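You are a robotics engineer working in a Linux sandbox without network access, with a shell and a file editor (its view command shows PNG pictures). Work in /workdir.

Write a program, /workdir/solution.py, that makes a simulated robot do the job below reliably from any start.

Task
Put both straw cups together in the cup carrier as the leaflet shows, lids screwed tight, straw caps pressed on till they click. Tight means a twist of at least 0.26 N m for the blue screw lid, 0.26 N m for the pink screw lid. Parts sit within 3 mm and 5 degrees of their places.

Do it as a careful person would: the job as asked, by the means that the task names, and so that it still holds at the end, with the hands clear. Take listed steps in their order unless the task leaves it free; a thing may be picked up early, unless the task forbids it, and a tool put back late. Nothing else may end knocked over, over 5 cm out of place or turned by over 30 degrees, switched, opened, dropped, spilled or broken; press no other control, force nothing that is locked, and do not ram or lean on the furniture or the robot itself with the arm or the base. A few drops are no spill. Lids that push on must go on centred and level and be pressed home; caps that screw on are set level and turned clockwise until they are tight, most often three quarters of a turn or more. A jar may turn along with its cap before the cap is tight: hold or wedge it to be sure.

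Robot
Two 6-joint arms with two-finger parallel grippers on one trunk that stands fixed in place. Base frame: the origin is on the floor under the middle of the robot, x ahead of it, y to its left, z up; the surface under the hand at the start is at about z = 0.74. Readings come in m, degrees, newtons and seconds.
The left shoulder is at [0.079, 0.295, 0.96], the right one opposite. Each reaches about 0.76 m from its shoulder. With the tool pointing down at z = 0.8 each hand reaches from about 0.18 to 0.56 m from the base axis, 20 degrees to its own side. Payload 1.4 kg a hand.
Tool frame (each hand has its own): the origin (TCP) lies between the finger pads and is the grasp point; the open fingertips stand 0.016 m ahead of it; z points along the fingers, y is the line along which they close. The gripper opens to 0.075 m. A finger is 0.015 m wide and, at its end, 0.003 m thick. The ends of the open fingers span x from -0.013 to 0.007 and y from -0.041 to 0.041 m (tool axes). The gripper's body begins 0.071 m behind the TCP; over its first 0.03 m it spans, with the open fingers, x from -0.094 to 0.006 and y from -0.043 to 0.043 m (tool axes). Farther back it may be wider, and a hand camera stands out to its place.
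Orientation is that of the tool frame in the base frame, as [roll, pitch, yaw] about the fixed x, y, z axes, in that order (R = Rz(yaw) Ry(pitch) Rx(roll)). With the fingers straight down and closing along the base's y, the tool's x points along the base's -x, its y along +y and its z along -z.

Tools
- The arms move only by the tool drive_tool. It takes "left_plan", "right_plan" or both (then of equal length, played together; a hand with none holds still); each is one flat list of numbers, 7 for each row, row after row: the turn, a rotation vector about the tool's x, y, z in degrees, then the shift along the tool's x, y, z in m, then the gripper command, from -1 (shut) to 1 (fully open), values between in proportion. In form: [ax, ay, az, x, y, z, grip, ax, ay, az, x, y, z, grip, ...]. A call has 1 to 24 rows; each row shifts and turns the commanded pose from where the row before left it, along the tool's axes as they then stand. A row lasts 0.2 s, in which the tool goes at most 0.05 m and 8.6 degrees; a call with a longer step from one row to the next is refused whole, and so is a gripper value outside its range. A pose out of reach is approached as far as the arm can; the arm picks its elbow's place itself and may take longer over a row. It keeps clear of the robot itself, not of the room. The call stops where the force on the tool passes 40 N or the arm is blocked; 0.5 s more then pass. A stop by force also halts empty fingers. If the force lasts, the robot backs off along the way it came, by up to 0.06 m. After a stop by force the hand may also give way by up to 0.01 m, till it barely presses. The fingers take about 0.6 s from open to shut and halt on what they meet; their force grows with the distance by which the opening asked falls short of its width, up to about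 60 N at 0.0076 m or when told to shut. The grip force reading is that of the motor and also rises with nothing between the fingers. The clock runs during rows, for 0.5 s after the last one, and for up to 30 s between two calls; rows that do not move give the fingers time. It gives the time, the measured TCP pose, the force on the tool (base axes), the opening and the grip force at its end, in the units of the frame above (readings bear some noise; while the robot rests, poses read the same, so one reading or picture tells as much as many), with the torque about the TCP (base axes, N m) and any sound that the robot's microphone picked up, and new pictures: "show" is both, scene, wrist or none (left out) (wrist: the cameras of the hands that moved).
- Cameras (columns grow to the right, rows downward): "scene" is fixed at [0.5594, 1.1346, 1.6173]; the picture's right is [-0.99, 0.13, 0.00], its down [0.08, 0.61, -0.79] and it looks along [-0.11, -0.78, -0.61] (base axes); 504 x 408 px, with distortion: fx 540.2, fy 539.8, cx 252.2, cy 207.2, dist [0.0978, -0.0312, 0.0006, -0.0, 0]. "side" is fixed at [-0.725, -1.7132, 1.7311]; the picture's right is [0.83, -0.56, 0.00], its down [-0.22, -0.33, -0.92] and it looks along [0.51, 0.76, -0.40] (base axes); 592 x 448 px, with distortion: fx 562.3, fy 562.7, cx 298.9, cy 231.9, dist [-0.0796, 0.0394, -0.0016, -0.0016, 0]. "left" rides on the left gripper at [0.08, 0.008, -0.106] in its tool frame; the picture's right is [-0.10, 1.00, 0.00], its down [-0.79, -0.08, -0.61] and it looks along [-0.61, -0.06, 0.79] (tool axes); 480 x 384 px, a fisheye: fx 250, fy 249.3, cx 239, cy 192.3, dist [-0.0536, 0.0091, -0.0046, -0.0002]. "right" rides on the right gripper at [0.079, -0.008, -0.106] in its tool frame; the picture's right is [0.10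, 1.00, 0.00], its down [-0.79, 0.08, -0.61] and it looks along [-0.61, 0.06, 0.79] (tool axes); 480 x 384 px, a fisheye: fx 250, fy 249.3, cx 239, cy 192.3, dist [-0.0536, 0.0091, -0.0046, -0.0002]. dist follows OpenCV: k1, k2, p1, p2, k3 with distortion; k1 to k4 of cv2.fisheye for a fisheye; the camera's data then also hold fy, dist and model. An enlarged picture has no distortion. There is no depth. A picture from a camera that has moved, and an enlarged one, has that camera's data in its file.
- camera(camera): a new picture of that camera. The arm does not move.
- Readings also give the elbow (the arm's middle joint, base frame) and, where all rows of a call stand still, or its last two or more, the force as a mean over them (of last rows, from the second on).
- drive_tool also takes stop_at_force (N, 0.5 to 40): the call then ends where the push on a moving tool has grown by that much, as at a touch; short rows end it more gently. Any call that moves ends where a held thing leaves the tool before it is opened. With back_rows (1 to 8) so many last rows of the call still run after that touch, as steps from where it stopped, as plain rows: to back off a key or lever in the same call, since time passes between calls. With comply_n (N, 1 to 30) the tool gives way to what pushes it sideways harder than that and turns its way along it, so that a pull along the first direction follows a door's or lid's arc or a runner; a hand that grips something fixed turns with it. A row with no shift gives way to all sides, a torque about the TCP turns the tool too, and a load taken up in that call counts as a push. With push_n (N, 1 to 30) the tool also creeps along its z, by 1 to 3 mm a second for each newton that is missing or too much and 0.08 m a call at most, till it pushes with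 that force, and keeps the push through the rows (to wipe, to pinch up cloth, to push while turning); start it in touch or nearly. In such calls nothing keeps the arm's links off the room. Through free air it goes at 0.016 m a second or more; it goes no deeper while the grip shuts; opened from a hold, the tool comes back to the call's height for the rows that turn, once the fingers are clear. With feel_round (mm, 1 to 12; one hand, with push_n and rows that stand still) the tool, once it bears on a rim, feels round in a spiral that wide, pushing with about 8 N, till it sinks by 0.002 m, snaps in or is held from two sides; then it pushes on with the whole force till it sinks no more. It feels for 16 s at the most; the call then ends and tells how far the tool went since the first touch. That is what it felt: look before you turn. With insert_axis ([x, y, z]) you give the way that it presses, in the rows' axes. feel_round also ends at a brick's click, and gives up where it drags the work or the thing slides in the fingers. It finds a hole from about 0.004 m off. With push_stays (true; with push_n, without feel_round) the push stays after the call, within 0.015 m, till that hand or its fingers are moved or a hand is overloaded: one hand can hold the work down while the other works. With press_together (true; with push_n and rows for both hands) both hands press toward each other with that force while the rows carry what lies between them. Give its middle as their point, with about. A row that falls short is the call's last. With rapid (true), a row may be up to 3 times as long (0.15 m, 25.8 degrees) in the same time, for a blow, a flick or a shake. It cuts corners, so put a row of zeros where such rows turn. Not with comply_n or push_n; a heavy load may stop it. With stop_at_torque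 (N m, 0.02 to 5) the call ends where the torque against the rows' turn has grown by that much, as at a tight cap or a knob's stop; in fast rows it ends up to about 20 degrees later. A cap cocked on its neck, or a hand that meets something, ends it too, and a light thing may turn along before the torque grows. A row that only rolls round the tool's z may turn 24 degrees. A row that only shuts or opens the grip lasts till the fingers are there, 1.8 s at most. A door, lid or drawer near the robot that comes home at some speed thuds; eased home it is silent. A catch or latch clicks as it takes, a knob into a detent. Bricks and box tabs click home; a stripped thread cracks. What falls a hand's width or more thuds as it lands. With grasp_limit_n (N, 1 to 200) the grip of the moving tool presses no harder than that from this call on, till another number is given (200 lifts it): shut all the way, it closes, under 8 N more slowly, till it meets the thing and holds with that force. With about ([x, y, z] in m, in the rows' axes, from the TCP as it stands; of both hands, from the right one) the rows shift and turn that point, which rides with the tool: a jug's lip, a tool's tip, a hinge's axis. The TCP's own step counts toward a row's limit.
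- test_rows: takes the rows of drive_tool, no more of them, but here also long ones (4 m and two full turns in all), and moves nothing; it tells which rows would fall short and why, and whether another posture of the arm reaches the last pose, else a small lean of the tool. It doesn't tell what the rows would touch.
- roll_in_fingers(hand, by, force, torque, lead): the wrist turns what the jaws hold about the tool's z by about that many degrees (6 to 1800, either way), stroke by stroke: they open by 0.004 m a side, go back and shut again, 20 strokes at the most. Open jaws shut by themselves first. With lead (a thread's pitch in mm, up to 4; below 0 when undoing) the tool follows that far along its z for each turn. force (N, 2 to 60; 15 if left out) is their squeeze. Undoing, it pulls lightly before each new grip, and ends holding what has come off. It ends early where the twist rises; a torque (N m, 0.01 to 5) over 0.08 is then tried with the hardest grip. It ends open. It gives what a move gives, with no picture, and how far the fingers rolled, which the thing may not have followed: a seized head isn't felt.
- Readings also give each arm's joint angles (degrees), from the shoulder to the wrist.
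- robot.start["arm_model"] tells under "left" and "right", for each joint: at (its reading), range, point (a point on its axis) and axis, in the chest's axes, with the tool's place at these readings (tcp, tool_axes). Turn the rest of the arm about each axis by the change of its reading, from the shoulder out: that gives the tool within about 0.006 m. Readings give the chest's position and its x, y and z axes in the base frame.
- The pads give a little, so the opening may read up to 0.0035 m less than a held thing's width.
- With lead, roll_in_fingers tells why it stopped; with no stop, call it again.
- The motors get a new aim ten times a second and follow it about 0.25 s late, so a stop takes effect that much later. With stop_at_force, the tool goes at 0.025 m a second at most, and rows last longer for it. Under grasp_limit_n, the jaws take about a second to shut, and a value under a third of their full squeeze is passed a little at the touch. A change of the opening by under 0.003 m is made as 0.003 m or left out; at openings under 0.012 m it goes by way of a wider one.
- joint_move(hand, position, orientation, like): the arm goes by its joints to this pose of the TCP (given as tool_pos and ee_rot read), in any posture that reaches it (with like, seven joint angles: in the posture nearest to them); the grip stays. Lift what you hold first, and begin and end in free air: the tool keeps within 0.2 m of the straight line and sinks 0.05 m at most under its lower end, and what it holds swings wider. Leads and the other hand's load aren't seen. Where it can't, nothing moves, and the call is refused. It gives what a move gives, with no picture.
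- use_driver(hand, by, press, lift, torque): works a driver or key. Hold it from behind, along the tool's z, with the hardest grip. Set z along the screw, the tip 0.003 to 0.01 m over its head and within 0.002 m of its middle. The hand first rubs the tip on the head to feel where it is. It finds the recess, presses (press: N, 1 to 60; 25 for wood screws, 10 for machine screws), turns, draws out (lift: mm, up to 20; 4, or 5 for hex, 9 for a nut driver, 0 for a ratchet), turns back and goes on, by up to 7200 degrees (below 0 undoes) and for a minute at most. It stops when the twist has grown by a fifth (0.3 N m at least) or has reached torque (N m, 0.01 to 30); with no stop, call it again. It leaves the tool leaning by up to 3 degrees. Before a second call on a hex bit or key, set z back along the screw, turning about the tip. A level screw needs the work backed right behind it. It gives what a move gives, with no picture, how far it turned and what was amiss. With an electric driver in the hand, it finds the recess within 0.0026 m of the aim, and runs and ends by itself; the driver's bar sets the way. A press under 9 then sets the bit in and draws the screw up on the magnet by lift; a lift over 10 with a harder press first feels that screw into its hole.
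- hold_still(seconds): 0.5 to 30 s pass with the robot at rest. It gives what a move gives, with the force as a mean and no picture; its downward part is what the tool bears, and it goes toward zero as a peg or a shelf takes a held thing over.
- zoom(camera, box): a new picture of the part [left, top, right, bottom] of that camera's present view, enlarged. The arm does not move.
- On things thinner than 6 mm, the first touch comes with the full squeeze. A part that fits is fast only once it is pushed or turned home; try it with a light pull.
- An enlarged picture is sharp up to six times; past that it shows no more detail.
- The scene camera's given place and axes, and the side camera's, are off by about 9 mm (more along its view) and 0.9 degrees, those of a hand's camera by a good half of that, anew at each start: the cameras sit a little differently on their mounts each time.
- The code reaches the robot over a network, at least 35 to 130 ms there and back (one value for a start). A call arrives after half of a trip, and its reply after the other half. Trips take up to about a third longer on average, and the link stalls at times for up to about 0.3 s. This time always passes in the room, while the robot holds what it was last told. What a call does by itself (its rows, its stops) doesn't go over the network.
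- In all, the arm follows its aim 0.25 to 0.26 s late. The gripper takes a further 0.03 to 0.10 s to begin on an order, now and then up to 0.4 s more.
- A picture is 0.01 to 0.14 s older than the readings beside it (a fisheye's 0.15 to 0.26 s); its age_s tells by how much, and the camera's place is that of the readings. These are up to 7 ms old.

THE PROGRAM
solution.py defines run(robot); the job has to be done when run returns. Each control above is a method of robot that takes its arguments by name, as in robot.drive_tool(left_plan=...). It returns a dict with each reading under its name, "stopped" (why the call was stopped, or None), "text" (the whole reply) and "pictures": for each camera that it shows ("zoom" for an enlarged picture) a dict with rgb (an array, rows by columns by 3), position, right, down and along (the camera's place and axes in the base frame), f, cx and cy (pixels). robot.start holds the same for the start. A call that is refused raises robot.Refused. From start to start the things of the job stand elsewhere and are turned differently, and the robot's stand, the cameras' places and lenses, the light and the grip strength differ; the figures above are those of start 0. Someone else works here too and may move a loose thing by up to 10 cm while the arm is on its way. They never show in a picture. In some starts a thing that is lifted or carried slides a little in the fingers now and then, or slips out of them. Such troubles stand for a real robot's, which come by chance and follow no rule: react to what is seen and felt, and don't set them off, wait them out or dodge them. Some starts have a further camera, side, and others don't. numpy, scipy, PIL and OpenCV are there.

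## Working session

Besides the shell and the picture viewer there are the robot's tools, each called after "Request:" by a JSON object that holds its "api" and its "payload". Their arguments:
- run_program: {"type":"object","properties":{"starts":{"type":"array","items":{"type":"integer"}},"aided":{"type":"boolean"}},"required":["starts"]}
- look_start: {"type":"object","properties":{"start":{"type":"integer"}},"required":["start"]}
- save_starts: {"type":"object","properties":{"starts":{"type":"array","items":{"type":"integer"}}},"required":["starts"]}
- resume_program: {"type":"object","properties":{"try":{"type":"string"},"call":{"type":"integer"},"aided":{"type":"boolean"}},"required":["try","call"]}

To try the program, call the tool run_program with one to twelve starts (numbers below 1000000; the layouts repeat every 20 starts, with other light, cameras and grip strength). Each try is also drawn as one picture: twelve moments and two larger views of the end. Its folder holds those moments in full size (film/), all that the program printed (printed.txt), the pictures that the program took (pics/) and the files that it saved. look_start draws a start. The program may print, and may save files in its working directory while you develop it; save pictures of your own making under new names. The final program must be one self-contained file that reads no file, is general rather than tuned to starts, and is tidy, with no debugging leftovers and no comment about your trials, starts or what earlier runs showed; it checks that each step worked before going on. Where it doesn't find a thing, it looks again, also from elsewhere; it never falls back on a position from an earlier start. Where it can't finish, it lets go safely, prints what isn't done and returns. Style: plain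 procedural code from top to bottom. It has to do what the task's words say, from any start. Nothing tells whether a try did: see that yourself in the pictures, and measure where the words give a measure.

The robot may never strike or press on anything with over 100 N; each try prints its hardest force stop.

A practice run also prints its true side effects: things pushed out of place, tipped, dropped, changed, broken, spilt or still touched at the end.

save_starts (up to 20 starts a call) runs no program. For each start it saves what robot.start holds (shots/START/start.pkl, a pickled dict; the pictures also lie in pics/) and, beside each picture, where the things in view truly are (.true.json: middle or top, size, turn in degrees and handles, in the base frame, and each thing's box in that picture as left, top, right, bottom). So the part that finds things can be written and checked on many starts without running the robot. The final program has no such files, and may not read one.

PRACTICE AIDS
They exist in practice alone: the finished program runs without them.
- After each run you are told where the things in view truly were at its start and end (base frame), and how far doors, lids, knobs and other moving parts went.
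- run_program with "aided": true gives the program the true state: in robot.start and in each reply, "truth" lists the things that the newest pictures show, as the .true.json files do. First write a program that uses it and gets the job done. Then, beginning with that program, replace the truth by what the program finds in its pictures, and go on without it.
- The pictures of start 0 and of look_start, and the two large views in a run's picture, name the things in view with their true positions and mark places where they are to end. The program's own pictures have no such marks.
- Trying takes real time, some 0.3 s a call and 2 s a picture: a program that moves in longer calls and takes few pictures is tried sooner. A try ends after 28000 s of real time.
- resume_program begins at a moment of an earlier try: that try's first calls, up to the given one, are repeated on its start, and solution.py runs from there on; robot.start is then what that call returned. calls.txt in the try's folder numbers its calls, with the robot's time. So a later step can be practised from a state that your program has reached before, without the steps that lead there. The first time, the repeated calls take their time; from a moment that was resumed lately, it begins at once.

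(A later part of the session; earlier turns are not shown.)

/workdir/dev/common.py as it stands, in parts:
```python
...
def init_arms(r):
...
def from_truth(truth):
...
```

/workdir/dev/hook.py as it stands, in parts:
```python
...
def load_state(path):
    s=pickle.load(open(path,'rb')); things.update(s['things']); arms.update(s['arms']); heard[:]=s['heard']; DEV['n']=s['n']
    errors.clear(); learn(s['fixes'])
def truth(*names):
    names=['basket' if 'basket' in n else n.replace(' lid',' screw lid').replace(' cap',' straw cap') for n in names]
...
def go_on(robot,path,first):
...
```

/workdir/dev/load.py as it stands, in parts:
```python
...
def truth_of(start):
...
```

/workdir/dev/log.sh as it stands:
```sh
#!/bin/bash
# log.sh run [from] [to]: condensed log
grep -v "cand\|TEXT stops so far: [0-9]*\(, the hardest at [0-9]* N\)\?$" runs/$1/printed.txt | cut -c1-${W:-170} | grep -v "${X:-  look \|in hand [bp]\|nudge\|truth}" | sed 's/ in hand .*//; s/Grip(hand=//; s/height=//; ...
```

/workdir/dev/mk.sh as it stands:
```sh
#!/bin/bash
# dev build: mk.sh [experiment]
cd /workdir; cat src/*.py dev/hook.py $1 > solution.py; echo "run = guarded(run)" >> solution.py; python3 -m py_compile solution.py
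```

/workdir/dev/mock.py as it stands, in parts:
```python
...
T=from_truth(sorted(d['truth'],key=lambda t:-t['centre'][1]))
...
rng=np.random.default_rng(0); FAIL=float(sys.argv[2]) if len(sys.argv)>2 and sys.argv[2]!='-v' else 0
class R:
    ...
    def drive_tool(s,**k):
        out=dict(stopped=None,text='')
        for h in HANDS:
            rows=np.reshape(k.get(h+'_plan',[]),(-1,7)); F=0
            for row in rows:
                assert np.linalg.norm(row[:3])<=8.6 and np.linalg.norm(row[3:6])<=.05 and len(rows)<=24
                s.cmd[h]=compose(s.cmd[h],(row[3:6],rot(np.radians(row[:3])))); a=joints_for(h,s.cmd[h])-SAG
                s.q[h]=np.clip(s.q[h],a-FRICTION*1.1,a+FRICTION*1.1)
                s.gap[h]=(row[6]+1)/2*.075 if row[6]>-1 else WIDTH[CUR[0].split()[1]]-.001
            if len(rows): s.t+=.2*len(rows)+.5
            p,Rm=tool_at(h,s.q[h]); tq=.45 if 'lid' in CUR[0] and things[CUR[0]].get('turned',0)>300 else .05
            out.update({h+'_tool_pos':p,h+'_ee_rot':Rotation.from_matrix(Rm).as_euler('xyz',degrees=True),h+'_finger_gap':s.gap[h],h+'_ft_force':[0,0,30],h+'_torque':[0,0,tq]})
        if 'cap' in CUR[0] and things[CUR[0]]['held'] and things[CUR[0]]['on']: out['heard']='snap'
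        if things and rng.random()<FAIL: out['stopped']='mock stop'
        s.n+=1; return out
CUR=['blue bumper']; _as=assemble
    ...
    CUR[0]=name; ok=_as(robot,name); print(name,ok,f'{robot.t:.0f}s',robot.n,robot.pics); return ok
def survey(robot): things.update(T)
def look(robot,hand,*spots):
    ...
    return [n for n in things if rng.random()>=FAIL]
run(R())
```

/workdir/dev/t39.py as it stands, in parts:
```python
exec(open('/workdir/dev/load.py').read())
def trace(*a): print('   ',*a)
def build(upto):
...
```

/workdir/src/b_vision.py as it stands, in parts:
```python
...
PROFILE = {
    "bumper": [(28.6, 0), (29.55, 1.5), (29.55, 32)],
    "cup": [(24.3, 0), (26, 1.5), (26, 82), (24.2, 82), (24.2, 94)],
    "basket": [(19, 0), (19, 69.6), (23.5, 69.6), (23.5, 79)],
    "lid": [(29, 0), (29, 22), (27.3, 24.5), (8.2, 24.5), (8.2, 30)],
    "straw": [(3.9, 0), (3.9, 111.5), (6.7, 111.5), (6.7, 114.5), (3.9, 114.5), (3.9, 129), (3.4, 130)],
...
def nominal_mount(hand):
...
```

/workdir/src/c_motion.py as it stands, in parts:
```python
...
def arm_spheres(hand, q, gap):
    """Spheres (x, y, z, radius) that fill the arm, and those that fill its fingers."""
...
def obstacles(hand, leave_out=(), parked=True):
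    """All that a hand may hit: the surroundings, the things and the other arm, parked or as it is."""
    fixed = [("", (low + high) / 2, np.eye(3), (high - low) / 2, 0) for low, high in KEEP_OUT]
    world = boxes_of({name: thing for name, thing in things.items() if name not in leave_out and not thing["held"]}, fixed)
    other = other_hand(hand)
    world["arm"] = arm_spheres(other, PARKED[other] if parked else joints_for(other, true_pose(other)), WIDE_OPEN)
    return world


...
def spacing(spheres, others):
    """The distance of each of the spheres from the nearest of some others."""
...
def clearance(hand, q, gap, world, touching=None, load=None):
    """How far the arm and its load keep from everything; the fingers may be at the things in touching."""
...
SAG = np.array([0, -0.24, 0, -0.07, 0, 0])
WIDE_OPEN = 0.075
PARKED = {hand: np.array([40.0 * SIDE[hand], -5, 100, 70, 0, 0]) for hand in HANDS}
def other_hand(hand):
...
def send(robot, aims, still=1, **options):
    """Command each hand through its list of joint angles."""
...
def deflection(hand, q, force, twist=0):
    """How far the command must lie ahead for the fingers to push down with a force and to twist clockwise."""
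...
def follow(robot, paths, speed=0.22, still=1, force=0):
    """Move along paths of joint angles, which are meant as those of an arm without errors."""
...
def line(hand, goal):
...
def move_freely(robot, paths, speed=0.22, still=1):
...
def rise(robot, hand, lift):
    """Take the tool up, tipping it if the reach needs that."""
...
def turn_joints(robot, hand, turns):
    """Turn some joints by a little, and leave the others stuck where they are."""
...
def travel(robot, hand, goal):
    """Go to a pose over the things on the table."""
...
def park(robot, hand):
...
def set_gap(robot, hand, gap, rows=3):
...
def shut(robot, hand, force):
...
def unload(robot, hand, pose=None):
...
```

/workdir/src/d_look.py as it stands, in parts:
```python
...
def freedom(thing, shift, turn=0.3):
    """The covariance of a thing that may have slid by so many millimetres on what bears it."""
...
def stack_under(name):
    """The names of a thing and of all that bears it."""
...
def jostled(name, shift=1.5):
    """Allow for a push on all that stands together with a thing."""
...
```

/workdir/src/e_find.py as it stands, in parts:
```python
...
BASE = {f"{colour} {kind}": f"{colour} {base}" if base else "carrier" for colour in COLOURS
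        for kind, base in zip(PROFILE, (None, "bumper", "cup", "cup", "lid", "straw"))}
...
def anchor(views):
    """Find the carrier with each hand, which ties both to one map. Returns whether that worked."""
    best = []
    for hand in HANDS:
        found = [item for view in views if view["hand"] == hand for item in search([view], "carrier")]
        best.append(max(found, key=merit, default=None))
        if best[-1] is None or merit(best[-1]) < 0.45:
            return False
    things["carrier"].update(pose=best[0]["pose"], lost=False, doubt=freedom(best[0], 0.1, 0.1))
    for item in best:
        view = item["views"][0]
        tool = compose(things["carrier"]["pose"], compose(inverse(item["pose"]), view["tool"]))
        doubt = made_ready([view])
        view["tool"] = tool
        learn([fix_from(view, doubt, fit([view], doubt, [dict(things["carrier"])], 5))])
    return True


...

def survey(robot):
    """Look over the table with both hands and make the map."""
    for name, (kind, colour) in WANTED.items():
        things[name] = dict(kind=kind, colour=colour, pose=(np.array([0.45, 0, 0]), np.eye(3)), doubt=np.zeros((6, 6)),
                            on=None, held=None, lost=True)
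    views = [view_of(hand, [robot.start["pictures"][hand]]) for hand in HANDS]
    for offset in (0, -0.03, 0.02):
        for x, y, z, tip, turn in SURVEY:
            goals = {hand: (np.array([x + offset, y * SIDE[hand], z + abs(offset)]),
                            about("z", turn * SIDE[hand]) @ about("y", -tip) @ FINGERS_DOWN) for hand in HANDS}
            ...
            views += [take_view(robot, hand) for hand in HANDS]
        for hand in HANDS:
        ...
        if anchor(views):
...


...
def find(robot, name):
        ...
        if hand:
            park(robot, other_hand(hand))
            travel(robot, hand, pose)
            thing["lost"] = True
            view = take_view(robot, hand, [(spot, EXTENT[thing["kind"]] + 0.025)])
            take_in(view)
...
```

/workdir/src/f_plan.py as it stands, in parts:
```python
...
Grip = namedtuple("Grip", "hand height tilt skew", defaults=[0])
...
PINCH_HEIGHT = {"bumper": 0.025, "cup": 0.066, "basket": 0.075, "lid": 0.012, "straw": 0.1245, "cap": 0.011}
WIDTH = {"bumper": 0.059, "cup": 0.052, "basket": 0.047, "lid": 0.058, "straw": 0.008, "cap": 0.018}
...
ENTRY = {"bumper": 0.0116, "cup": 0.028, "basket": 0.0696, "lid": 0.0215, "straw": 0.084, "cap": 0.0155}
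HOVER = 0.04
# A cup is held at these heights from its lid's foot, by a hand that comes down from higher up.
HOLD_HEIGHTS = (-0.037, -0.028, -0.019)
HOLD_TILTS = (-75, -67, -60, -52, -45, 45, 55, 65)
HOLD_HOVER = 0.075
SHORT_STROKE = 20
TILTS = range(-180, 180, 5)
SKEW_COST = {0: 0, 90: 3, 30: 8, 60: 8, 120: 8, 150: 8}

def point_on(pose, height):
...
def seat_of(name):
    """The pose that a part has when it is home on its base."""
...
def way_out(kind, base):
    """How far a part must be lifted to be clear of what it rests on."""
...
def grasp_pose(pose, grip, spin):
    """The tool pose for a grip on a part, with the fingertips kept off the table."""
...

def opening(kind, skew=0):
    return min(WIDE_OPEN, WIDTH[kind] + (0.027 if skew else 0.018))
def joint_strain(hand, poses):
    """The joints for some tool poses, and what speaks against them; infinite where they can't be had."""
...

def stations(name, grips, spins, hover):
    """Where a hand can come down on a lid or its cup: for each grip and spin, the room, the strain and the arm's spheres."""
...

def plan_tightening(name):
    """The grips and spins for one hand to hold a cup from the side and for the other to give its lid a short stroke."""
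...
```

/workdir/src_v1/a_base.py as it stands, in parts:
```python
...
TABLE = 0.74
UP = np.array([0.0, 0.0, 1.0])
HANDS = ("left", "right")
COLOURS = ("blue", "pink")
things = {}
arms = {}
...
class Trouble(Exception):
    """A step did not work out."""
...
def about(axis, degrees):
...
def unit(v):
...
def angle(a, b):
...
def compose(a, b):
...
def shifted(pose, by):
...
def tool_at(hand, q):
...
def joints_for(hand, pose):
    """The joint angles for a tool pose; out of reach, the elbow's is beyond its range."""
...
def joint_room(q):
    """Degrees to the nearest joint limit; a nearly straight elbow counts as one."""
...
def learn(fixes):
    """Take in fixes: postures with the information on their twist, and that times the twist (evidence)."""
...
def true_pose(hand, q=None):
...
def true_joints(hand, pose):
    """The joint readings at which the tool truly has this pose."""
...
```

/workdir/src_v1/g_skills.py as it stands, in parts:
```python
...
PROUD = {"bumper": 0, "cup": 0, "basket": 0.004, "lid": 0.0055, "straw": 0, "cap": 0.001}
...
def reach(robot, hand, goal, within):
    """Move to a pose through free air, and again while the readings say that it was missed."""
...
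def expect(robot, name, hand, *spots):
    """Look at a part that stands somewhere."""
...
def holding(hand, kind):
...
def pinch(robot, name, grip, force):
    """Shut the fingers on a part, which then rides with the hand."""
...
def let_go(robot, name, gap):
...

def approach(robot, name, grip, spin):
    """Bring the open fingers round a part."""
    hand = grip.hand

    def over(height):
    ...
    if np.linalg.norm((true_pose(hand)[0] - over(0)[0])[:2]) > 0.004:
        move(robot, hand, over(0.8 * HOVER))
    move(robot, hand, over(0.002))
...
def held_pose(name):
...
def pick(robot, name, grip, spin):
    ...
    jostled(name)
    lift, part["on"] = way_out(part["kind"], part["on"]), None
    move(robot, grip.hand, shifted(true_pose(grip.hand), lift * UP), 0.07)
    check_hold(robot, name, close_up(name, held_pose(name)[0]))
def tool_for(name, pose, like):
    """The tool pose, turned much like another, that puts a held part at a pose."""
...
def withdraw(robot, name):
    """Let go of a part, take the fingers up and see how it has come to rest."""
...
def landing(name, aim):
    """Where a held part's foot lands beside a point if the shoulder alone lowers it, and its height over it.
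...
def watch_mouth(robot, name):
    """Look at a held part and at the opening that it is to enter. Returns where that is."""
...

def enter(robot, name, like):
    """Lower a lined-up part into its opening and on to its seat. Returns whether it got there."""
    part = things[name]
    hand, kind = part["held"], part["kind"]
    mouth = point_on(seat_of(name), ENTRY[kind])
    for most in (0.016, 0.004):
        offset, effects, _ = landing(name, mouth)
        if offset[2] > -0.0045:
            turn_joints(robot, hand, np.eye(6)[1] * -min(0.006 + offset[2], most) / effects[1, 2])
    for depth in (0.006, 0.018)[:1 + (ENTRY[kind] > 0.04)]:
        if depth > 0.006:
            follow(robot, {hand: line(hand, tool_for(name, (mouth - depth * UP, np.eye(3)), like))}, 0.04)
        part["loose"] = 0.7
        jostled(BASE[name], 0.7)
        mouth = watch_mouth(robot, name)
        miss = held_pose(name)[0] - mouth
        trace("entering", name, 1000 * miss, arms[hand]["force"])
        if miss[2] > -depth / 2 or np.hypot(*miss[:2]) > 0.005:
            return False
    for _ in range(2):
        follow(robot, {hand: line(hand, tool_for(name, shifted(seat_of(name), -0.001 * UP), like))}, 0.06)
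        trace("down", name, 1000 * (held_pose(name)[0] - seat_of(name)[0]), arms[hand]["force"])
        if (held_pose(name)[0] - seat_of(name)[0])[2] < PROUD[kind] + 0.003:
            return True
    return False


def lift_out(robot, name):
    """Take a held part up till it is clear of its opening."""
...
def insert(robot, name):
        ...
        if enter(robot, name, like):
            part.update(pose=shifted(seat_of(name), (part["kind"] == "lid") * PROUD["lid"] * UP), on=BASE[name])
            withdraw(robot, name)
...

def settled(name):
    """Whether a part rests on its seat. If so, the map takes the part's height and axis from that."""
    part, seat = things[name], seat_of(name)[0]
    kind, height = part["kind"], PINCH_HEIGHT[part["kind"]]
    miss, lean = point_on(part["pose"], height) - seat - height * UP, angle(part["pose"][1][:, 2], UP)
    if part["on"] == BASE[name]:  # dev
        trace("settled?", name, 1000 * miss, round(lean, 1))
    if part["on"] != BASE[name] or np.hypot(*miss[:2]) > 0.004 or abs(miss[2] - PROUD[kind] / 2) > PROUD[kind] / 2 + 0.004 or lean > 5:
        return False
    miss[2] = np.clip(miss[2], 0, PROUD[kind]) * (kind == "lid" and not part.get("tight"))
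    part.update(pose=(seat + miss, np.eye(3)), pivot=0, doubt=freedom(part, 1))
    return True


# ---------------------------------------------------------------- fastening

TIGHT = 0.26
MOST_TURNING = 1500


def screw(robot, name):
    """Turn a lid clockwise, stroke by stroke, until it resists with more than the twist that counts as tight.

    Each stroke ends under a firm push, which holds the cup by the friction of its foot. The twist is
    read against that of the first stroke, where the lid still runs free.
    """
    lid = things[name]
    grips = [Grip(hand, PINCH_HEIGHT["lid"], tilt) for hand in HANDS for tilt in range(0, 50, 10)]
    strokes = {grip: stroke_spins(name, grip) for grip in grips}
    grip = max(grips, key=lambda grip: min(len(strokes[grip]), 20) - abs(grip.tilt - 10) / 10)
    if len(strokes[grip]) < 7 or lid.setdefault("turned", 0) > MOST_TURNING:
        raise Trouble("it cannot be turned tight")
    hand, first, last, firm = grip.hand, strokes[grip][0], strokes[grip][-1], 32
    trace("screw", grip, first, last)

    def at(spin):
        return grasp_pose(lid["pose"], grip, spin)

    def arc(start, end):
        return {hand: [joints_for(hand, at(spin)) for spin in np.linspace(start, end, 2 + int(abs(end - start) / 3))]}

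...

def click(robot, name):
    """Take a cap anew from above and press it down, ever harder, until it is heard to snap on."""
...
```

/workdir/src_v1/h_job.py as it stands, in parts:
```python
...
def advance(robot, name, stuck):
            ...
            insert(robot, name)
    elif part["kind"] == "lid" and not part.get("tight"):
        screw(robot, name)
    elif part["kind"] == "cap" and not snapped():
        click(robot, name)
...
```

```bash
cd /workdir; cat > dev/t40.py <<'E'
exec(open('/workdir/dev/load.py').read())
def build(upto):
    for kind in PROFILE:
        for c in COLOURS:
            name=f'{c} {kind}'
            things[name].update(pose=seat_of(name),on=BASE[name])
            if name==upto: return
def st(name,hand,heights,tilts,gap):
    world,touching=obstacles(hand),[o for o in things if 'carrier' in stack_under(o)[1:] and o[:4]==name[:4]]; out={}
    for h,t,s in product(heights,tilts,range(0,360,10)):
        tool=grasp_pose(things[name]['pose'],Grip(hand,h,t),s); q=joints_for(hand,tool)
        if joint_room(q)<4: continue
        room=clearance(hand,q,gap,world,touching)
        if room<0: continue
        ways=''
        for k,d in (('v',.075*UP),('z',-.055*tool[1][:,2]),('h',-.05*unit(tool[1][:,2]*[1,1,0]))) if h<0 else (('v',.035*UP),('z',-.035*tool[1][:,2])):
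            qs=[joints_for(hand,shifted(tool,d*f)) for f in(.5,1)]
            if min(map(joint_room,qs))>2 and min(clearance(hand,x,gap,world,touching) for x in qs)>min(room,.008)-.002: ways+=k
        if ways: out[h,t,s]=room,ways,np.vstack(arm_spheres(hand,q,gap)),q
    return out
for a in sys.argv[1:]:
    s,c=int(a[:-1]),dict(b='blue',p='pink')[a[-1]]
    r=pickle.load(open(f'/workdir/shots/{s}/start.pkl','rb')); init_arms(r); things.clear()
    d=pickle.load(open(glob.glob(f'/workdir/runs/01[567]_start{s+20}/survey.pkl')[0],'rb'))
    things.update(from_truth(sorted(d['truth'],key=lambda t:-t['centre'][1])))
    for k,v in truth_of(s).items(): things.setdefault(k,v)
    name=f'{c} lid'; build(name)
    print(s,c,{k:tuple(things[k]['pose'][0][:2].round(2)) for k in('blue cup','pink cup','stand','blue cap','pink cap','pink lid')})
    for holder in HANDS:
        H=st(name,holder,(-.04,-.032,-.024,-.016),(-85,-75,-67,-60,-52,-45,-38,35,45,55,65,75),.068); T=st(name,other_hand(holder),(.012,),range(-55,80,10),.072)
        res=[]
        if not T: continue
        S=np.array([t[2] for t in T.values()])
        for h,(room,ways,own,q) in H.items():
            g=spacing(S.reshape(-1,4),own).reshape(len(T),-1).min(1); R={k:min(x,T[k][0]) for k,x in zip(T,g)}
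            m,k=max((min(R.get((k[0],k[1],(k[2]-b)%360),-1) for b in(0,10,20)),k) for k in T)
            res.append((min(m,room,.02),room,m,h,ways,k,T[k][1],q))
        res.sort(key=lambda x:-x[0])
        print('  ',holder,len(H),len(T))
        for x in res[:3]: print('     ',np.round(1000*np.array(x[:3])),*x[3:7],x[7].round(0))
E
export OMP_NUM_THREADS=1 OPENBLAS_NUM_THREADS=1; (python3 dev/t40.py 2b 3b 5b 10p > /tmp/a.txt & python3 dev/t40.py 11b 13b 14b 15b > /tmp/b.txt; wait); cat /tmp/a.txt /tmp/b.txt
```

```text
2 blue {'blue cup': (0.37, -0.11), 'pink cup': (0.48, -0.11), 'stand': (0.61, -0.14), 'blue cap': (0.59, 0.24), 'pink cap': (0.52, -0.23), 'pink lid': (0.57, -0.33)}
   left 321 244
      [15. 15. 17.] (-0.032, -52, 70) vzh (0.012, 45, 80) vz [-35.  55.  90.  17. -50. 113.]
      [15. 15. 23.] (-0.04, -52, 70) vzh (0.012, 45, 80) vz [-35.  56.  90.  16. -50. 113.]
      [14. 14. 18.] (-0.04, -45, 70) vzh (0.012, 55, 80) vz [-36.  54.  88.  22. -43. 112.]
   right 465 133
      [20. 22. 23.] (-0.04, -52, 270) vzh (0.012, 45, 280) vz [  5.  40. 126.   8.  52. -98.]
      [20. 21. 23.] (-0.04, -52, 280) vzh (0.012, 45, 290) vz [  5.  45. 114.  27.  52. -81.]
      [20. 21. 21.] (-0.032, -60, 270) vzh (0.012, 35, 280) vz [  3.  43. 126.   5.  60. -96.]
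3 blue {'blue cup': (0.53, 0.06), 'pink cup': (0.54, 0.16), 'stand': (0.56, -0.08), 'blue cap': (0.57, 0.34), 'pink cap': (0.54, -0.27), 'pink lid': (0.36, -0.23)}
   left 256 57
      [-2.  7. -2.] (-0.016, -75, 220) vzh (0.012, 35, 80) z [ -47.   71.   70.   28.   75. -101.]
      [-8.  8. -8.] (-0.016, 55, 280) v (0.012, 65, 90) vz [-15.  45.  90.  14. -48. -51.]
      [-9.  0. -9.] (-0.024, 55, 280) vz (0.012, 65, 90) vz [-15.  46.  90.  12. -48. -51.]
   right 194 121
      [-1.  2. -1.] (-0.04, 65, 80) v (0.012, 35, 280) vz [ 27.  56.  86. -14.  46.  29.]
      [-1.  2. -1.] (-0.04, 65, 70) vzh (0.012, 45, 280) vz [ 29.  53.  94. -26.  37.  20.]
      [-1.  2. -1.] (-0.04, 65, 60) vzh (0.012, 55, 280) vz [ 31.  51. 100. -33.  26.  13.]
5 blue {'blue cup': (0.46, -0.09), 'pink cup': (0.46, -0.19), 'stand': (0.56, -0.21), 'blue cap': (0.61, -0.05), 'pink cap': (0.73, -0.34), 'pink lid': (0.32, -0.28)}
   left 277 197
      [20. 22. 21.] (-0.032, -60, 70) vzh (0.012, 35, 80) vz [-26.  72.  60.  37. -59. 102.]
      [20. 24. 20.] (-0.04, -52, 70) vzh (0.012, 45, 70) vz [-27.  71.  59.  41. -51. 102.]
      [15. 15. 17.] (-0.024, -67, 70) vzh (0.012, 65, 10) vz [-26.  73.  61.  32. -66. 105.]
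   right 290 87
      [7. 7. 9.] (-0.016, -75, 140) vzh (0.012, 25, 290) vz [ 52.  63.  88.  36. -75.  82.]
      [ 0. 23.  0.] (-0.016, -67, 150) vzh (0.012, 75, 270) vz [ 51.  51. 110.  -1. -66. 111.]
      [-2. 15. -2.] (-0.024, -67, 150) vzh (0.012, 75, 270) vz [ 51.  53. 110.  -2. -66. 111.]
10 pink {'blue cup': (0.46, 0.16), 'pink cup': (0.45, 0.06), 'stand': (0.58, 0.01), 'blue cap': (0.37, 0.3), 'pink cap': (0.42, -0.16), 'pink lid': (0.45, 0.06)}
   left 255 116
      [ 8. 15.  8.] (-0.024, -67, 210) vzh (0.012, -35, 300) v [ -55.   56.  101.   11.   66. -104.]
      [ 7.  7. 11.] (-0.032, -67, 210) vzh (0.012, -35, 300) v [ -55.   57.  100.   10.   66. -104.]
      [ 7.  7. 10.] (-0.016, -75, 220) vzh (0.012, 25, 110) z [-55.  70.  74.  54.  74. -72.]
   right 328 182
      [16. 16. 18.] (-0.04, -52, 280) vzh (0.012, 45, 310) vz [  25.   59.   85.   18.   50. -113.]
      [14. 15. 14.] (-0.024, -67, 160) vzh (0.012, -5, 50) vz [ 62.  65.  79.  17. -66. 110.]
      [13. 19. 13.] (-0.016, -67, 160) vzh (0.012, -15, 70) vz [ 62.  64.  79.  18. -66. 110.]
11 blue {'blue cup': (0.4, 0.01), 'pink cup': (0.51, 0.0), 'stand': (0.66, -0.06), 'blue cap': (0.58, 0.09), 'pink cap': (0.47, -0.27), 'pink lid': (0.38, -0.33)}
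   left 432 201
      [20. 22. 23.] (-0.04, -52, 80) vzh (0.012, 45, 90) vz [-19.  49. 106.  14. -51. 104.]
      [20. 22. 21.] (-0.032, -60, 80) vzh (0.012, 35, 90) vz [-18.  51. 107.   9. -59. 105.]
      [20. 20. 21.] (-0.032, -60, 70) vzh (0.012, 35, 80) vz [-17.  58.  90.  37. -60.  85.]
   right 390 214
      [20. 20. 23.] (-0.04, -52, 280) vzh (0.012, 45, 290) vz [  22.   50.  105.   11.   50. -109.]
      [19. 19. 21.] (-0.032, -60, 280) vzh (0.012, 35, 290) vz [  21.   52.  106.    4.   58. -111.]
      [18. 18. 18.] (-0.04, -45, 280) vzh (0.012, 55, 290) vz [  23.   47.  104.   16.   43. -109.]
13 blue {'blue cup': (0.41, -0.06), 'pink cup': (0.49, -0.13), 'stand': (0.64, -0.01), 'blue cap': (0.52, 0.03), 'pink cap': (0.56, -0.41), 'pink lid': (0.54, -0.54)}
   left 372 220
      [20. 23. 23.] (-0.04, -52, 70) vzh (0.012, 45, 80) vz [-27.  60.  83.  29. -51. 101.]
      [20. 22. 21.] (-0.032, -60, 70) vzh (0.012, 35, 80) vz [-26.  61.  83.  26. -59. 101.]
      [19. 19. 23.] (-0.04, -52, 60) vzh (0.012, 45, 70) vz [-27.  69.  62.  53. -52.  85.]
   right 358 148
      [17. 22. 17.] (-0.032, -60, 160) v (0.012, -25, 70) vz [ 58.  46. 120.  -7. -58. 113.]
      [15. 15. 15.] (-0.024, -67, 150) v (0.012, -25, 70) vz [ 59.  54. 105.  19. -67.  92.]
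      [14. 14. 18.] (-0.04, -60, 160) v (0.012, -35, 70) vz [ 58.  48. 120.  -8. -58. 113.]
14 blue {'blue cup': (0.45, -0.06), 'pink cup': (0.46, -0.16), 'stand': (0.58, -0.14), 'blue cap': (0.61, -0.04), 'pink cap': (0.45, -0.55), 'pink lid': (0.55, -0.29)}
   left 350 194
      [20. 24. 23.] (-0.04, -52, 60) v (0.012, 45, 70) vz [-24.  82.  36.  70. -52.  81.]
      [20. 22. 21.] (-0.032, -60, 70) vzh (0.012, 35, 80) vz [-23.  69.  67.  39. -60.  97.]
      [20. 24. 20.] (-0.04, -52, 70) vzh (0.012, 45, 70) vz [-24.  67.  67.  41. -52.  97.]
   right 280 122
      [ 9. 23.  9.] (-0.016, -67, 150) vzh (0.012, -25, 80) vz [ 55.  55. 101.  13. -66. 103.]
      [ 8. 15.  8.] (-0.024, -67, 150) vzh (0.012, -35, 80) vz [ 55.  56. 100.  12. -66. 103.]
      [ 7.  7. 11.] (-0.032, -67, 150) vzh (0.012, -35, 80) vz [ 55.  57. 100.  11. -66. 103.]
15 blue {'blue cup': (0.42, 0.07), 'pink cup': (0.37, 0.16), 'stand': (0.56, 0.01), 'blue cap': (0.59, 0.5), 'pink cap': (0.5, -0.27), 'pink lid': (0.66, -0.13)}
   left 291 126
      [ 9.  9. 14.] (-0.04, -38, 50) vh (0.012, 65, 60) vz [-15.  66.  61.  72. -34.  59.]
      [ 8. 11.  8.] (-0.032, -38, 50) vh (0.012, 65, 60) vz [-15.  65.  60.  73. -34.  59.]
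      [ 7.  7. 12.] (-0.016, -75, 220) vzh (0.012, 25, 120) vz [-57.  68.  80.  57.  73. -64.]
   right 264 211
      [ 9. 13.  9.] (-0.032, -45, 290) vzh (0.012, 55, 350) vz [  28.   59.   76.   37.   44. -102.]
      [9. 9. 9.] (-0.024, -52, 290) vzh (0.012, 55, 0) vz [  27.   60.   77.   34.   51. -101.]
      [ 8.  8. 13.] (-0.04, -45, 290) vzh (0.012, 55, 280) vz [  28.   60.   76.   36.   44. -102.]
```

```bash
cd /workdir; python3 - <<'E'
def sub(f,a,b):
    s=open(f).read(); assert s.count(a)==1,(f,a,s.count(a)); open(f,'w').write(s.replace(a,b))
C='src/c_motion.py'; F='src/f_plan.py'; G='src/g_skills.py'; H='src/h_job.py'
s=open(F).read()
s=s[:s.index('def stations')]+'''def stations(name, grips, hover):
    """Where a hand can come down on a lid or its cup: for each grip and spin, the room, the strain and the arm's spheres."""
    hand, found = grips[0].hand, {}
    world, touching = obstacles(hand), [f"{things[name]['colour']} {kind}" for kind in ("bumper", "cup", "basket", "lid")]
    for grip, spin in product(grips, range(0, 360, 10)):
        tool = grasp_pose(things[name]["pose"], grip, spin)
        cost, joints = joint_strain(hand, [shifted(tool, lift * UP) for lift in (0, hover / 2, hover)])
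        if cost < np.inf and joint_room(joints[0]) > 4:
            room = min(clearance(hand, q, SCREWING_GAP, world, touching) for q in joints)
            if room > 0.002:
                shapes = [arm_spheres(hand, q, SCREWING_GAP) for q in joints[::2]]
                found[grip, spin] = room, cost, np.array([np.vstack([body[4:], fingers[::3]]) for body, fingers in shapes])
    return found


def plan_stroke(name):
    """The grip for a long stroke that turns a lid, and its first and last spin."""
    options = []
    for grip in (Grip(hand, PINCH_HEIGHT["lid"], tilt) for hand in HANDS for tilt in range(0, 50, 10)):
        free, length = stations(name, [grip], HOVER), 0
        for spin in range(720, 0, -10):
            room, cost, _ = free.get((grip, spin % 360), (0, 0, None))
            length = length + 10 if room > 0.01 and cost < 5 else 0
            options.append((min(length, 200) - abs(grip.tilt - 10) + length / 100, grip, spin + length - 10, spin))
    _, grip, first, last = max(options)
    if first - last < 30:
        raise Trouble("no hand can turn it")
    return grip, first, last


def plan_tightening(name):
    """The grips and spins for one hand to hold a cup from the side and for the other to give its lid a short stroke."""
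    options = []
    for holder in HANDS:
        holds = stations(name, [Grip(holder, *way) for way in product(HOLD_HEIGHTS, HOLD_TILTS)], HOLD_HOVER)
        turns = stations(name, [Grip(other_hand(holder), PINCH_HEIGHT["lid"], tilt) for tilt in range(-45, 70, 10)], HOVER)
        spheres = np.reshape([turn[2] for turn in turns.values()], (-1, 4))
        for hold, (room, cost, own) in holds.items() if turns else ():
            gaps = spacing(spheres, own[0]).reshape(len(turns), -1).min(1)
            rooms = {turn: min(room, gap, turns[turn][0], 0.02) for turn, gap in zip(turns, gaps) if gap > 0.002}
            for grip, spin in rooms:
                least = min(rooms.get((grip, (spin - back) % 360), 0) for back in range(0, SHORT_STROKE + 1, 10))
                strain = cost + turns[grip, spin][1] + abs(grip.tilt - 15) / 15
                options += [(least - strain / 3000, least, *hold, grip, spin)] if least else []
    trace("tightening", max(options, default=None))
    return max(options)[2:] if options else None


'''
s=s.replace('HOLD_HEIGHTS = (-0.037, -0.028, -0.019)\nHOLD_TILTS = (-75, -67, -60, -52, -45, 45, 55, 65)','HOLD_HEIGHTS = (-0.039, -0.031, -0.023, -0.017)\nHOLD_TILTS = (-75, -67, -60, -52, -45, -38)').replace('SHORT_STROKE = 20\n','SHORT_STROKE = 20\nSCREWING_GAP = 0.073\n')
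open(F,'w').write(s)
E
sed -i "s/def trace(\*a): print('   ',\*a)/def trace(*a): print('   ',a[1] and (round(a[1][1]*1000),a[1][2:]))/" dev/t39.py
export OMP_NUM_THREADS=1 OPENBLAS_NUM_THREADS=1; (python3 dev/t39.py 0 1 2 3 4 5 6 7 8 9 > /tmp/a.txt & python3 dev/t39.py 10 11 12 13 14 15 16 17 18 19 > /tmp/b.txt; wait); cat /tmp/a.txt /tmp/b.txt | sed 's/Grip(hand=//g; s/height=//g; s/, skew=0//g; s/tightening//' | paste - - - | cut -c1-250 | sed 's/tilt=//g; s/0.012, //g'
```

```text
0 blue [ 0.43 -0.1 ] right 10 220 0.2s    (20, ('right', -0.031, -60), 290, 'left', 35), 300))	0 pink [ 0.33 -0.08] right 10 220 0.3s    (20, ('right', -0.031, -60), 270, 'left', 35), 280))	1.6s
1 blue [0.36 0.06] right 10 220 0.3s    (20, ('left', -0.031, -60), 60, 'right', 35), 70))	1 pink [0.46 0.03] left 10 210 0.2s    (20, ('right', -0.031, -60), 290, 'left', 35), 300))	1.2s
2 blue [ 0.37 -0.11] right 10 220 0.2s    (20, ('right', -0.031, -60), 280, 'left', 35), 290))	2 pink [ 0.48 -0.11] right 10 220 0.2s    (20, ('right', -0.039, -45), 270, 'left', 55), 280))	0.9s
3 blue [0.53 0.06] left 40 140 0.1s    None	3 pink [0.54 0.16] left 20 150 0.1s    (15, ('left', -0.031, -60), 90, 'right', 55), 60))	0.6s
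4 blue [ 0.3  -0.06] right 10 220 0.3s    (20, ('left', -0.039, -52), 60, 'right', 45), 80))	4 pink [ 0.33 -0.16] right 10 220 0.2s    (20, ('right', -0.031, -60), 260, 'left', 35), 270))	1.4s
5 blue [ 0.46 -0.09] right 10 220 0.2s    (20, ('left', -0.031, -60), 70, 'right', 35), 80))	5 pink [ 0.46 -0.19] right 10 220 0.2s    (16, ('right', -0.023, -67), 270, 'left', 45), 330))	0.9s
6 blue [ 0.35 -0.1 ] right 10 220 0.3s    (20, ('left', -0.031, -60), 50, 'right', 35), 60))	6 pink [ 0.3  -0.19] right 10 230 0.2s    (20, ('right', -0.031, -60), 290, 'left', 35), 300))	1.4s
7 blue [ 0.37 -0.01] right 10 220 0.4s    (20, ('left', -0.031, -60), 60, 'right', 35), 70))	7 pink [ 0.37 -0.11] right 10 220 0.3s    (20, ('right', -0.031, -60), 290, 'left', 35), 300))	1.6s
8 blue [ 0.3  -0.01] right 10 220 0.3s    (20, ('right', -0.039, -45), 290, 'left', 55), 300))	8 pink [0.4  0.01] right 10 220 0.3s    (20, ('right', -0.031, -60), 300, 'left', 35), 310))	1.9s
9 blue [ 0.35 -0.12] right 10 220 0.3s    (20, ('right', -0.031, -60), 300, 'left', 35), 310))	9 pink [ 0.45 -0.07] right 10 220 0.2s    (20, ('right', -0.031, -60), 290, 'left', 35), 300))	1.2s
10 blue [0.46 0.16] left 10 220 0.2s    (18, ('left', -0.031, -60), 80, 'right', 45), 60))	10 pink [0.45 0.06] left 10 220 0.2s    (16, ('right', -0.039, -52), 280, 'left', 45), 310))	1.5s
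11 blue [0.4  0.01] right 10 220 0.3s    (20, ('left', -0.031, -60), 80, 'right', 35), 90))	11 pink [0.51 0.  ] left 30 120 0.1s    (20, ('right', -0.031, -60), 280, 'left', 35), 290))	0.8s
12 blue [ 0.34 -0.11] right 10 220 0.3s    (19, ('left', -0.039, -45), 60, 'right', 55), 70))	12 pink [ 0.35 -0.21] right 10 220 0.2s    (20, ('right', -0.039, -52), 300, 'left', 45), 320))	1.2s
13 blue [ 0.41 -0.06] right 10 220 0.3s    (20, ('left', -0.039, -52), 60, 'right', 45), 60))	13 pink [ 0.49 -0.13] right 10 220 0.2s    (20, ('right', -0.039, -52), 280, 'left', 45), 290))	0.9s
14 blue [ 0.45 -0.06] right 10 220 0.2s    (20, ('left', -0.031, -60), 70, 'right', 35), 80))	14 pink [ 0.46 -0.16] right 10 220 0.2s    (19, ('right', -0.031, -60), 280, 'left', 45), 320))	1.0s
15 blue [0.42 0.07] left 10 220 0.3s    (12, ('right', -0.031, -45), 290, 'left', 55), 340))	15 pink [0.37 0.16] left 10 220 0.2s    (20, ('left', -0.031, -60), 70, 'right', 35), 80))	1.4s
16 blue [0.46 0.01] left 10 190 0.3s    (20, ('left', -0.031, -60), 70, 'right', 35), 80))	16 pink [ 0.46 -0.09] right 10 220 0.2s    (15, ('right', -0.031, -52), 280, 'left', 45), 310))	1.2s
17 blue [0.35 0.01] right 10 220 0.4s    (20, ('left', -0.039, -52), 50, 'right', 45), 50))	17 pink [ 0.43 -0.05] right 10 220 0.3s    (20, ('left', -0.039, -52), 60, 'right', 45), 60))	1.7s
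18 blue [0.45 0.04] left 10 220 0.3s    (20, ('left', -0.031, -60), 70, 'right', 35), 80))	18 pink [ 0.45 -0.06] right 10 220 0.2s    (19, ('right', -0.031, -60), 280, 'left', 35), 290))	1.3s
19 blue [0.46 0.01] left 10 190 0.2s    (20, ('left', -0.031, -60), 70, 'right', 35), 80))	19 pink [ 0.46 -0.09] right 10 220 0.2s    (15, ('right', -0.031, -52), 280, 'left', 45), 310))	1.1s
```

```bash
cd /workdir; python3 - <<'E'
def sub(f,a,b):
    s=open(f).read(); assert s.count(a)==1,(f,a,s.count(a)); open(f,'w').write(s.replace(a,b))
C='src/c_motion.py'; F='src/f_plan.py'; G='src/g_skills.py'; H='src/h_job.py'
s=open(F).read().replace('SCREWING_GAP = 0.073\n','').replace('SCREWING_GAP','WIDE_OPEN'); open(F,'w').write(s)
sub(G,'''def approach(robot, name, grip, spin):
    """Bring the open fingers round a part."""
    hand = grip.hand
''','''def approach(robot, name, grip, spin, hover=HOVER):
    """Bring the open fingers round a part. The other hand makes room, unless it holds something."""
    hand = grip.hand
''')
sub(G,'''    park(robot, other_hand(hand))
    arms[hand]["grip"] = 2 * opening(things[name]["kind"], grip.skew) / WIDE_OPEN - 1
    travel(robot, hand, over(HOVER))
''','''    if arms[other_hand(hand)]["grip"] > -1:
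        park(robot, other_hand(hand))
    arms[hand]["grip"] = 2 * opening(things[name]["kind"], grip.skew) / WIDE_OPEN - 1
    travel(robot, hand, over(hover))
''')
sub(G,'over(0.8 * HOVER)','over(hover - 0.008)')
sub(G,'''    lift, part["on"] = way_out(part["kind"], part["on"]), None
''','''    lift = way_out(part["kind"], part["on"])
    part.update(on=None, turned=0)
''')
s=open(G).read()
a=s.index('def enter'); b=s.index('def lift_out')
s=s[:a]+'''def enter(robot, name, like):
    """Lower a lined-up part into its opening and on to its seat. Returns whether it got there."""
    part = things[name]
    hand, kind = part["held"], part["kind"]
    mouth = point_on(seat_of(name), ENTRY[kind])
    for most in (0.016, 0.004):
        offset, effects, _ = landing(name, mouth)
        if offset[2] > -0.0045:
            turn_joints(robot, hand, np.eye(6)[1] * -min(0.006 + offset[2], most) / effects[1, 2])
    for depth, least in ((0.006, 0.0015), (0.016, 0.008))[:1 + (ENTRY[kind] > 0.025)]:
        if depth > 0.006:
            follow(robot, {hand: line(hand, tool_for(name, (mouth - depth * UP, np.eye(3)), like))}, 0.04)
        part["loose"] = 0.7
        jostled(BASE[name], 0.7)
        mouth = watch_mouth(robot, name)
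        miss = held_pose(name)[0] - mouth
        trace("entering", name, 1000 * miss, arms[hand]["force"])
        if miss[2] > -least or np.hypot(*miss[:2]) > 0.005:
            return False
    for slack in (0.003, 0.006):
        follow(robot, {hand: line(hand, tool_for(name, shifted(seat_of(name), -0.001 * UP), like))}, 0.06)
        trace("down", name, 1000 * (held_pose(name)[0] - seat_of(name)[0]), arms[hand]["force"])
        if (held_pose(name)[0] - seat_of(name)[0])[2] < PROUD[kind] + slack:
            return True
    return False


'''+s[b:]
a=s.index('def settled'); b=s.index('def click')
s=s[:a]+'''def settled(name):
    """Whether a part rests on its seat. If so, the map takes the part's height and axis from that."""
    part, seat = things[name], seat_of(name)[0]
    kind, height = part["kind"], PINCH_HEIGHT[part["kind"]]
    miss, lean = point_on(part["pose"], height) - seat - height * UP, angle(part["pose"][1][:, 2], UP)
    if part["on"] == BASE[name]:  # dev
        trace("settled?", name, 1000 * miss, round(lean, 1))
    astray = np.hypot(*miss[:2]) > (0.008 if kind == "lid" else 0.004)
    amiss = astray or abs(miss[2] - PROUD[kind] / 2) > PROUD[kind] / 2 + 0.004 or lean > 5
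    if part["on"] != BASE[name] or amiss and not part.get("turned"):
        return False
    miss[2] = thread_left(name)
    part.update(pose=(seat + miss, np.eye(3)), pivot=0, doubt=freedom(part, 1))
    return True


# ---------------------------------------------------------------- fastening
# A lid is run down its thread with one hand; once it is snug, the cup turns along. Then the other
# hand holds the cup. The twist that is read holds the wrist's friction too, so twice the least is asked.

TIGHT = 0.26
THREAD_TURN = 455
THREAD_HEIGHT = 0.0045
FREE_TURNING = 560


def thread_left(name):
    """How far a lid has yet to sink on its thread."""
    part = things[name]
    return (part["kind"] == "lid") * THREAD_HEIGHT * max(0, 1 - part.get("turned", 0) / THREAD_TURN)


def arc(name, grip, first, last):
    """The path along which a grip turns round a lid."""
    spins = np.linspace(first, last, 2 + int(abs(last - first) / 3))
    return {grip.hand: [joints_for(grip.hand, grasp_pose(things[name]["pose"], grip, spin)) for spin in spins]}


def regrip(robot, name, grip, spin, first):
    """Let go of a lid and take the fingers back to where a stroke begins."""
    let_go(robot, name, WIDE_OPEN)
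    move_freely(robot, arc(name, grip, spin, first))
    expect(robot, name, grip.hand)
    reach(robot, grip.hand, grasp_pose(things[name]["pose"], grip, first), 0.0016)


def screw(robot, name):
    """Turn a lid clockwise in long strokes, pressing the cup down so that it stays."""
    lid = things[name]
    grip, first, last = plan_stroke(name)
    trace("screw", grip, first, last)
    approach(robot, name, grip, first)
    while True:
        pinch(robot, name, grip, 60)
        last = max(last, first - 20 - FREE_TURNING + lid["turned"])
        follow(robot, arc(name, grip, first, last), force=14)
        trace("   turned", arms[grip.hand]["force"], arms[grip.hand]["torque"])
        lid["turned"] += first - last
        lid["pose"] = np.r_[lid["pose"][0][:2], seat_of(name)[0][2] + thread_left(name)], np.eye(3)
        unload(robot, grip.hand)
        trace("stroke", lid["turned"], lid["pose"][0])
        if lid["turned"] >= FREE_TURNING:
            break
        regrip(robot, name, grip, last, first)
    withdraw(robot, name)


def wring(robot, poses, twist):
    """Command the holding and the turning hand to their poses, each set ahead by its side of a twist."""
    aims = {}
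    for (hand, pose), side in zip(poses.items(), (-1, 1)):
        q = true_joints(hand, pose)
        aims[hand] = np.linspace(arms[hand]["aim"], q + SAG + deflection(hand, q, 0, side * twist), 3)[1:]
        arms[hand]["lag"] = np.zeros(6)
    send(robot, aims)


def tighten(robot, name):
    """Hold a cup with one hand and turn its lid with the other, step by step, until it is tight."""
    lid = things[name]
    hold, side, grip, first = plan_tightening(name)
    holder, hand = hold.hand, grip.hand
    approach(robot, name, hold, side, HOLD_HOVER)
    shut(robot, holder, 35)
    jostled(name)
    if not holding(holder, "cup"):
        raise Trouble("the fingers missed its cup")
    approach(robot, name, grip, first)
    for _ in range(15):
        pinch(robot, name, grip, 60)
        fixed, (p, R), axis, twist = true_pose(holder), true_pose(hand), lid["pose"][0], 0
        for turn in np.arange(3, SHORT_STROKE + 4, 2.5):
            wring(robot, {holder: fixed, hand: (axis + about("z", -turn) @ (p - axis), about("z", -turn) @ R)}, twist)
            twist = max(0, arms[hand]["torque"][2])
            trace("   wring", turn, arms[hand]["force"], arms[hand]["torque"], arms[holder]["force"], arms[holder]["torque"], arms[hand]["gap"], arms[holder]["gap"], 1000 * (true_pose(holder)[0] - fixed[0]), 1000 * (true_pose(hand)[0] - p))
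            if twist > 2 * TIGHT:
                lid["tight"] = True
                break
        wring(robot, {holder: fixed, hand: true_pose(hand)}, 0)
        trace("stroke", turn, twist)
        if lid.get("tight"):
            break
        regrip(robot, name, grip, first - turn, first)
    withdraw(robot, name)
    park(robot, hand)
    set_gap(robot, holder, WIDE_OPEN)
    rise(robot, holder, HOLD_HOVER)


'''+s[b:]
s=s.replace('''part.update(pose=shifted(seat_of(name), (part["kind"] == "lid") * PROUD["lid"] * UP), on=BASE[name])''','''part.update(pose=shifted(seat_of(name), thread_left(name) * UP), on=BASE[name])''')
open(G,'w').write(s)
sub(H,'''    for hand in HANDS:
        if true_pose(hand)[0][2] < TABLE + 0.22:
            set_gap(robot, hand, max(arms[hand]["gap"], opening(part["kind"])))
            rise(robot, hand, 0.04)
''','''    heights = {hand: true_pose(hand)[0][2] - TABLE for hand in HANDS}
    low = sorted((hand for hand in HANDS if heights[hand] < 0.21), key=heights.get)
    for hand in low[::-1]:
        set_gap(robot, hand, max(arms[hand]["gap"], opening(part["kind"])))
        rise(robot, hand, max(0.04, 0.13 - heights[hand]))
        if hand != low[0]:
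            park(robot, hand)
''')
sub(H,'''    elif part["kind"] == "lid" and not part.get("tight"):
        screw(robot, name)
''','''    elif part["kind"] == "lid" and part["turned"] < FREE_TURNING:
        screw(robot, name)
    elif part["kind"] == "lid" and not part.get("tight"):
        tighten(robot, name)
''')
sub(F,'''    return max(options)[2:] if options else None
''','''    if not options:
        raise Trouble("there is no room for both hands")
    return max(options)[2:]
''')
sub('src/e_find.py','on=None, held=None, lost=True)','on=None, held=None, lost=True, turned=0)')
sub('dev/hook.py',"errors.clear(); learn(s['fixes'])","errors.clear(); learn(s['fixes'])\n    for t in things.values(): t.setdefault('turned',0)")
sub('dev/mock.py',"tq=.45 if 'lid' in CUR[0] and things[CUR[0]].get('turned',0)>300 else .05","tq=.55 if rng.random()<.12 else .05")
sub('dev/mock.py',"def survey(robot): things.update(T)","def survey(robot):\n    things.update(T)\n    for t in T.values(): t['turned']=0")
sub('dev/mock.py',"else WIDTH[CUR[0].split()[1]]-.001","else WIDTH[CUR[0].split()[1]]-.001-.006*(tool_at(h,s.q[h])[0][2]<.825 and 'lid' in CUR[0] and things[CUR[0]]['on'] is not None)")
E
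cat >> dev/mock.py <<'E'
E
sed -i 's/^run(R())/def find(robot,name): things[name]["lost"]=False\nrun(R())/' dev/mock.py
export OMP_NUM_THREADS=1 OPENBLAS_NUM_THREADS=1; python3 dev/mock.py 5 | tail -22; python3 -c "
exec(open('/workdir/dev/load.py').read())
print(tool_at('left',PARKED['left']))"
```

```text
blue bumper True 21s 13 13
pink bumper True 40s 25 26
blue cup True 60s 38 41
pink cup True 80s 51 56
blue basket True 103s 64 71
pink basket True 126s 77 86
blue lid True 284s 149 115
pink lid True 394s 199 143
blue straw True 418s 213 158
pink straw True 438s 226 173
blue cap True 498s 256 199
pink cap True 532s 275 217
Both cups are together.
(array([0.26, 0.47, 1.02]), array([[-0.74, -0.64,  0.2 ],
       [-0.62,  0.77,  0.17],
       [-0.26,  0.  , -0.97]]))
```

```bash
cd /workdir; dev/log.sh 019_start40 | grep "STATE" | tail -12; tail -3 runs/019_start45/calls.txt | cut -c1-200; sed -n '274,279p' runs/019_start45/calls.txt | cut -c1-150; ls dev/e*.py; tail -5 dev/e9.py 2>/dev/null
```

```text
[90 110s] STATE pink bumper False
[90 110s] STATE pink bumper True
[122 145s] STATE blue cup False
[122 145s] STATE blue cup True
[176 195s] STATE pink cup False
[176 195s] STATE pink cup True
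[212 232s] STATE blue basket False
[212 232s] STATE blue basket True
[283 311s] STATE pink basket False
[283 311s] STATE pink basket True
[311 344s] STATE blue lid False
[357 397s] STATE blue lid False
338 380.3 s drive_tool
339 381.4 s drive_tool
340 383.0 s drive_tool
274 274.7 s drive_tool
275 274.7 s camera
276 274.8 s zoom
277 278.8 s drive_tool
278 278.9 s camera
279 278.9 s zoom
dev/e1.py
dev/e10.py
dev/e11.py
dev/e12.py
dev/e2.py
dev/e3.py
dev/e4.py
dev/e5.py
dev/e6.py
dev/e7.py
dev/e8.py
dev/e9.py
    approach(robot,name,dict(hand=hand,tilt=k[1],spin=g[k][1],height=.013)); grip(robot,name,hand,.013,50); pose=true_pose(hand); save_state('regripped')
    for f in (6,12,18,24,30,36):
        text=press(robot,hand,f,pose); state(hand,name,seat,f'press {f}'); robot.camera(camera=hand); yaws(*T)
        if 'click' in text: print(text); break
    unload(robot,hand,pose); withdraw(robot,name); look(robot,hand,(seat[0]+.01*UP,.04)); yaws(*T,'pink cup','pink bumper','basket')
```

```bash
cd /workdir; cat >> dev/hook.py <<'E'
def resumed(robot,paths,first):
    pic=list(robot.start['pictures'].values())[-1]
    def far(path):
        s=pickle.load(open(path,'rb'))
        return min(np.linalg.norm(compose(tool_at(h,s['arms'][h]['q']),nominal_mount(h))[0]-pic['position']) for h in HANDS)
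    path=min(paths,key=far); print('from',path,round(far(path),4)); go_on(robot,path,first)
E
cat > dev/e13.py <<'E'
def run(robot):
    resumed(robot,['/workdir/runs/019_start45/state_276.pkl','/workdir/runs/019_start40/state_311.pkl'],['blue lid','pink cap'])
E
dev/mk.sh dev/e13.py
```

```text
(no output)
```

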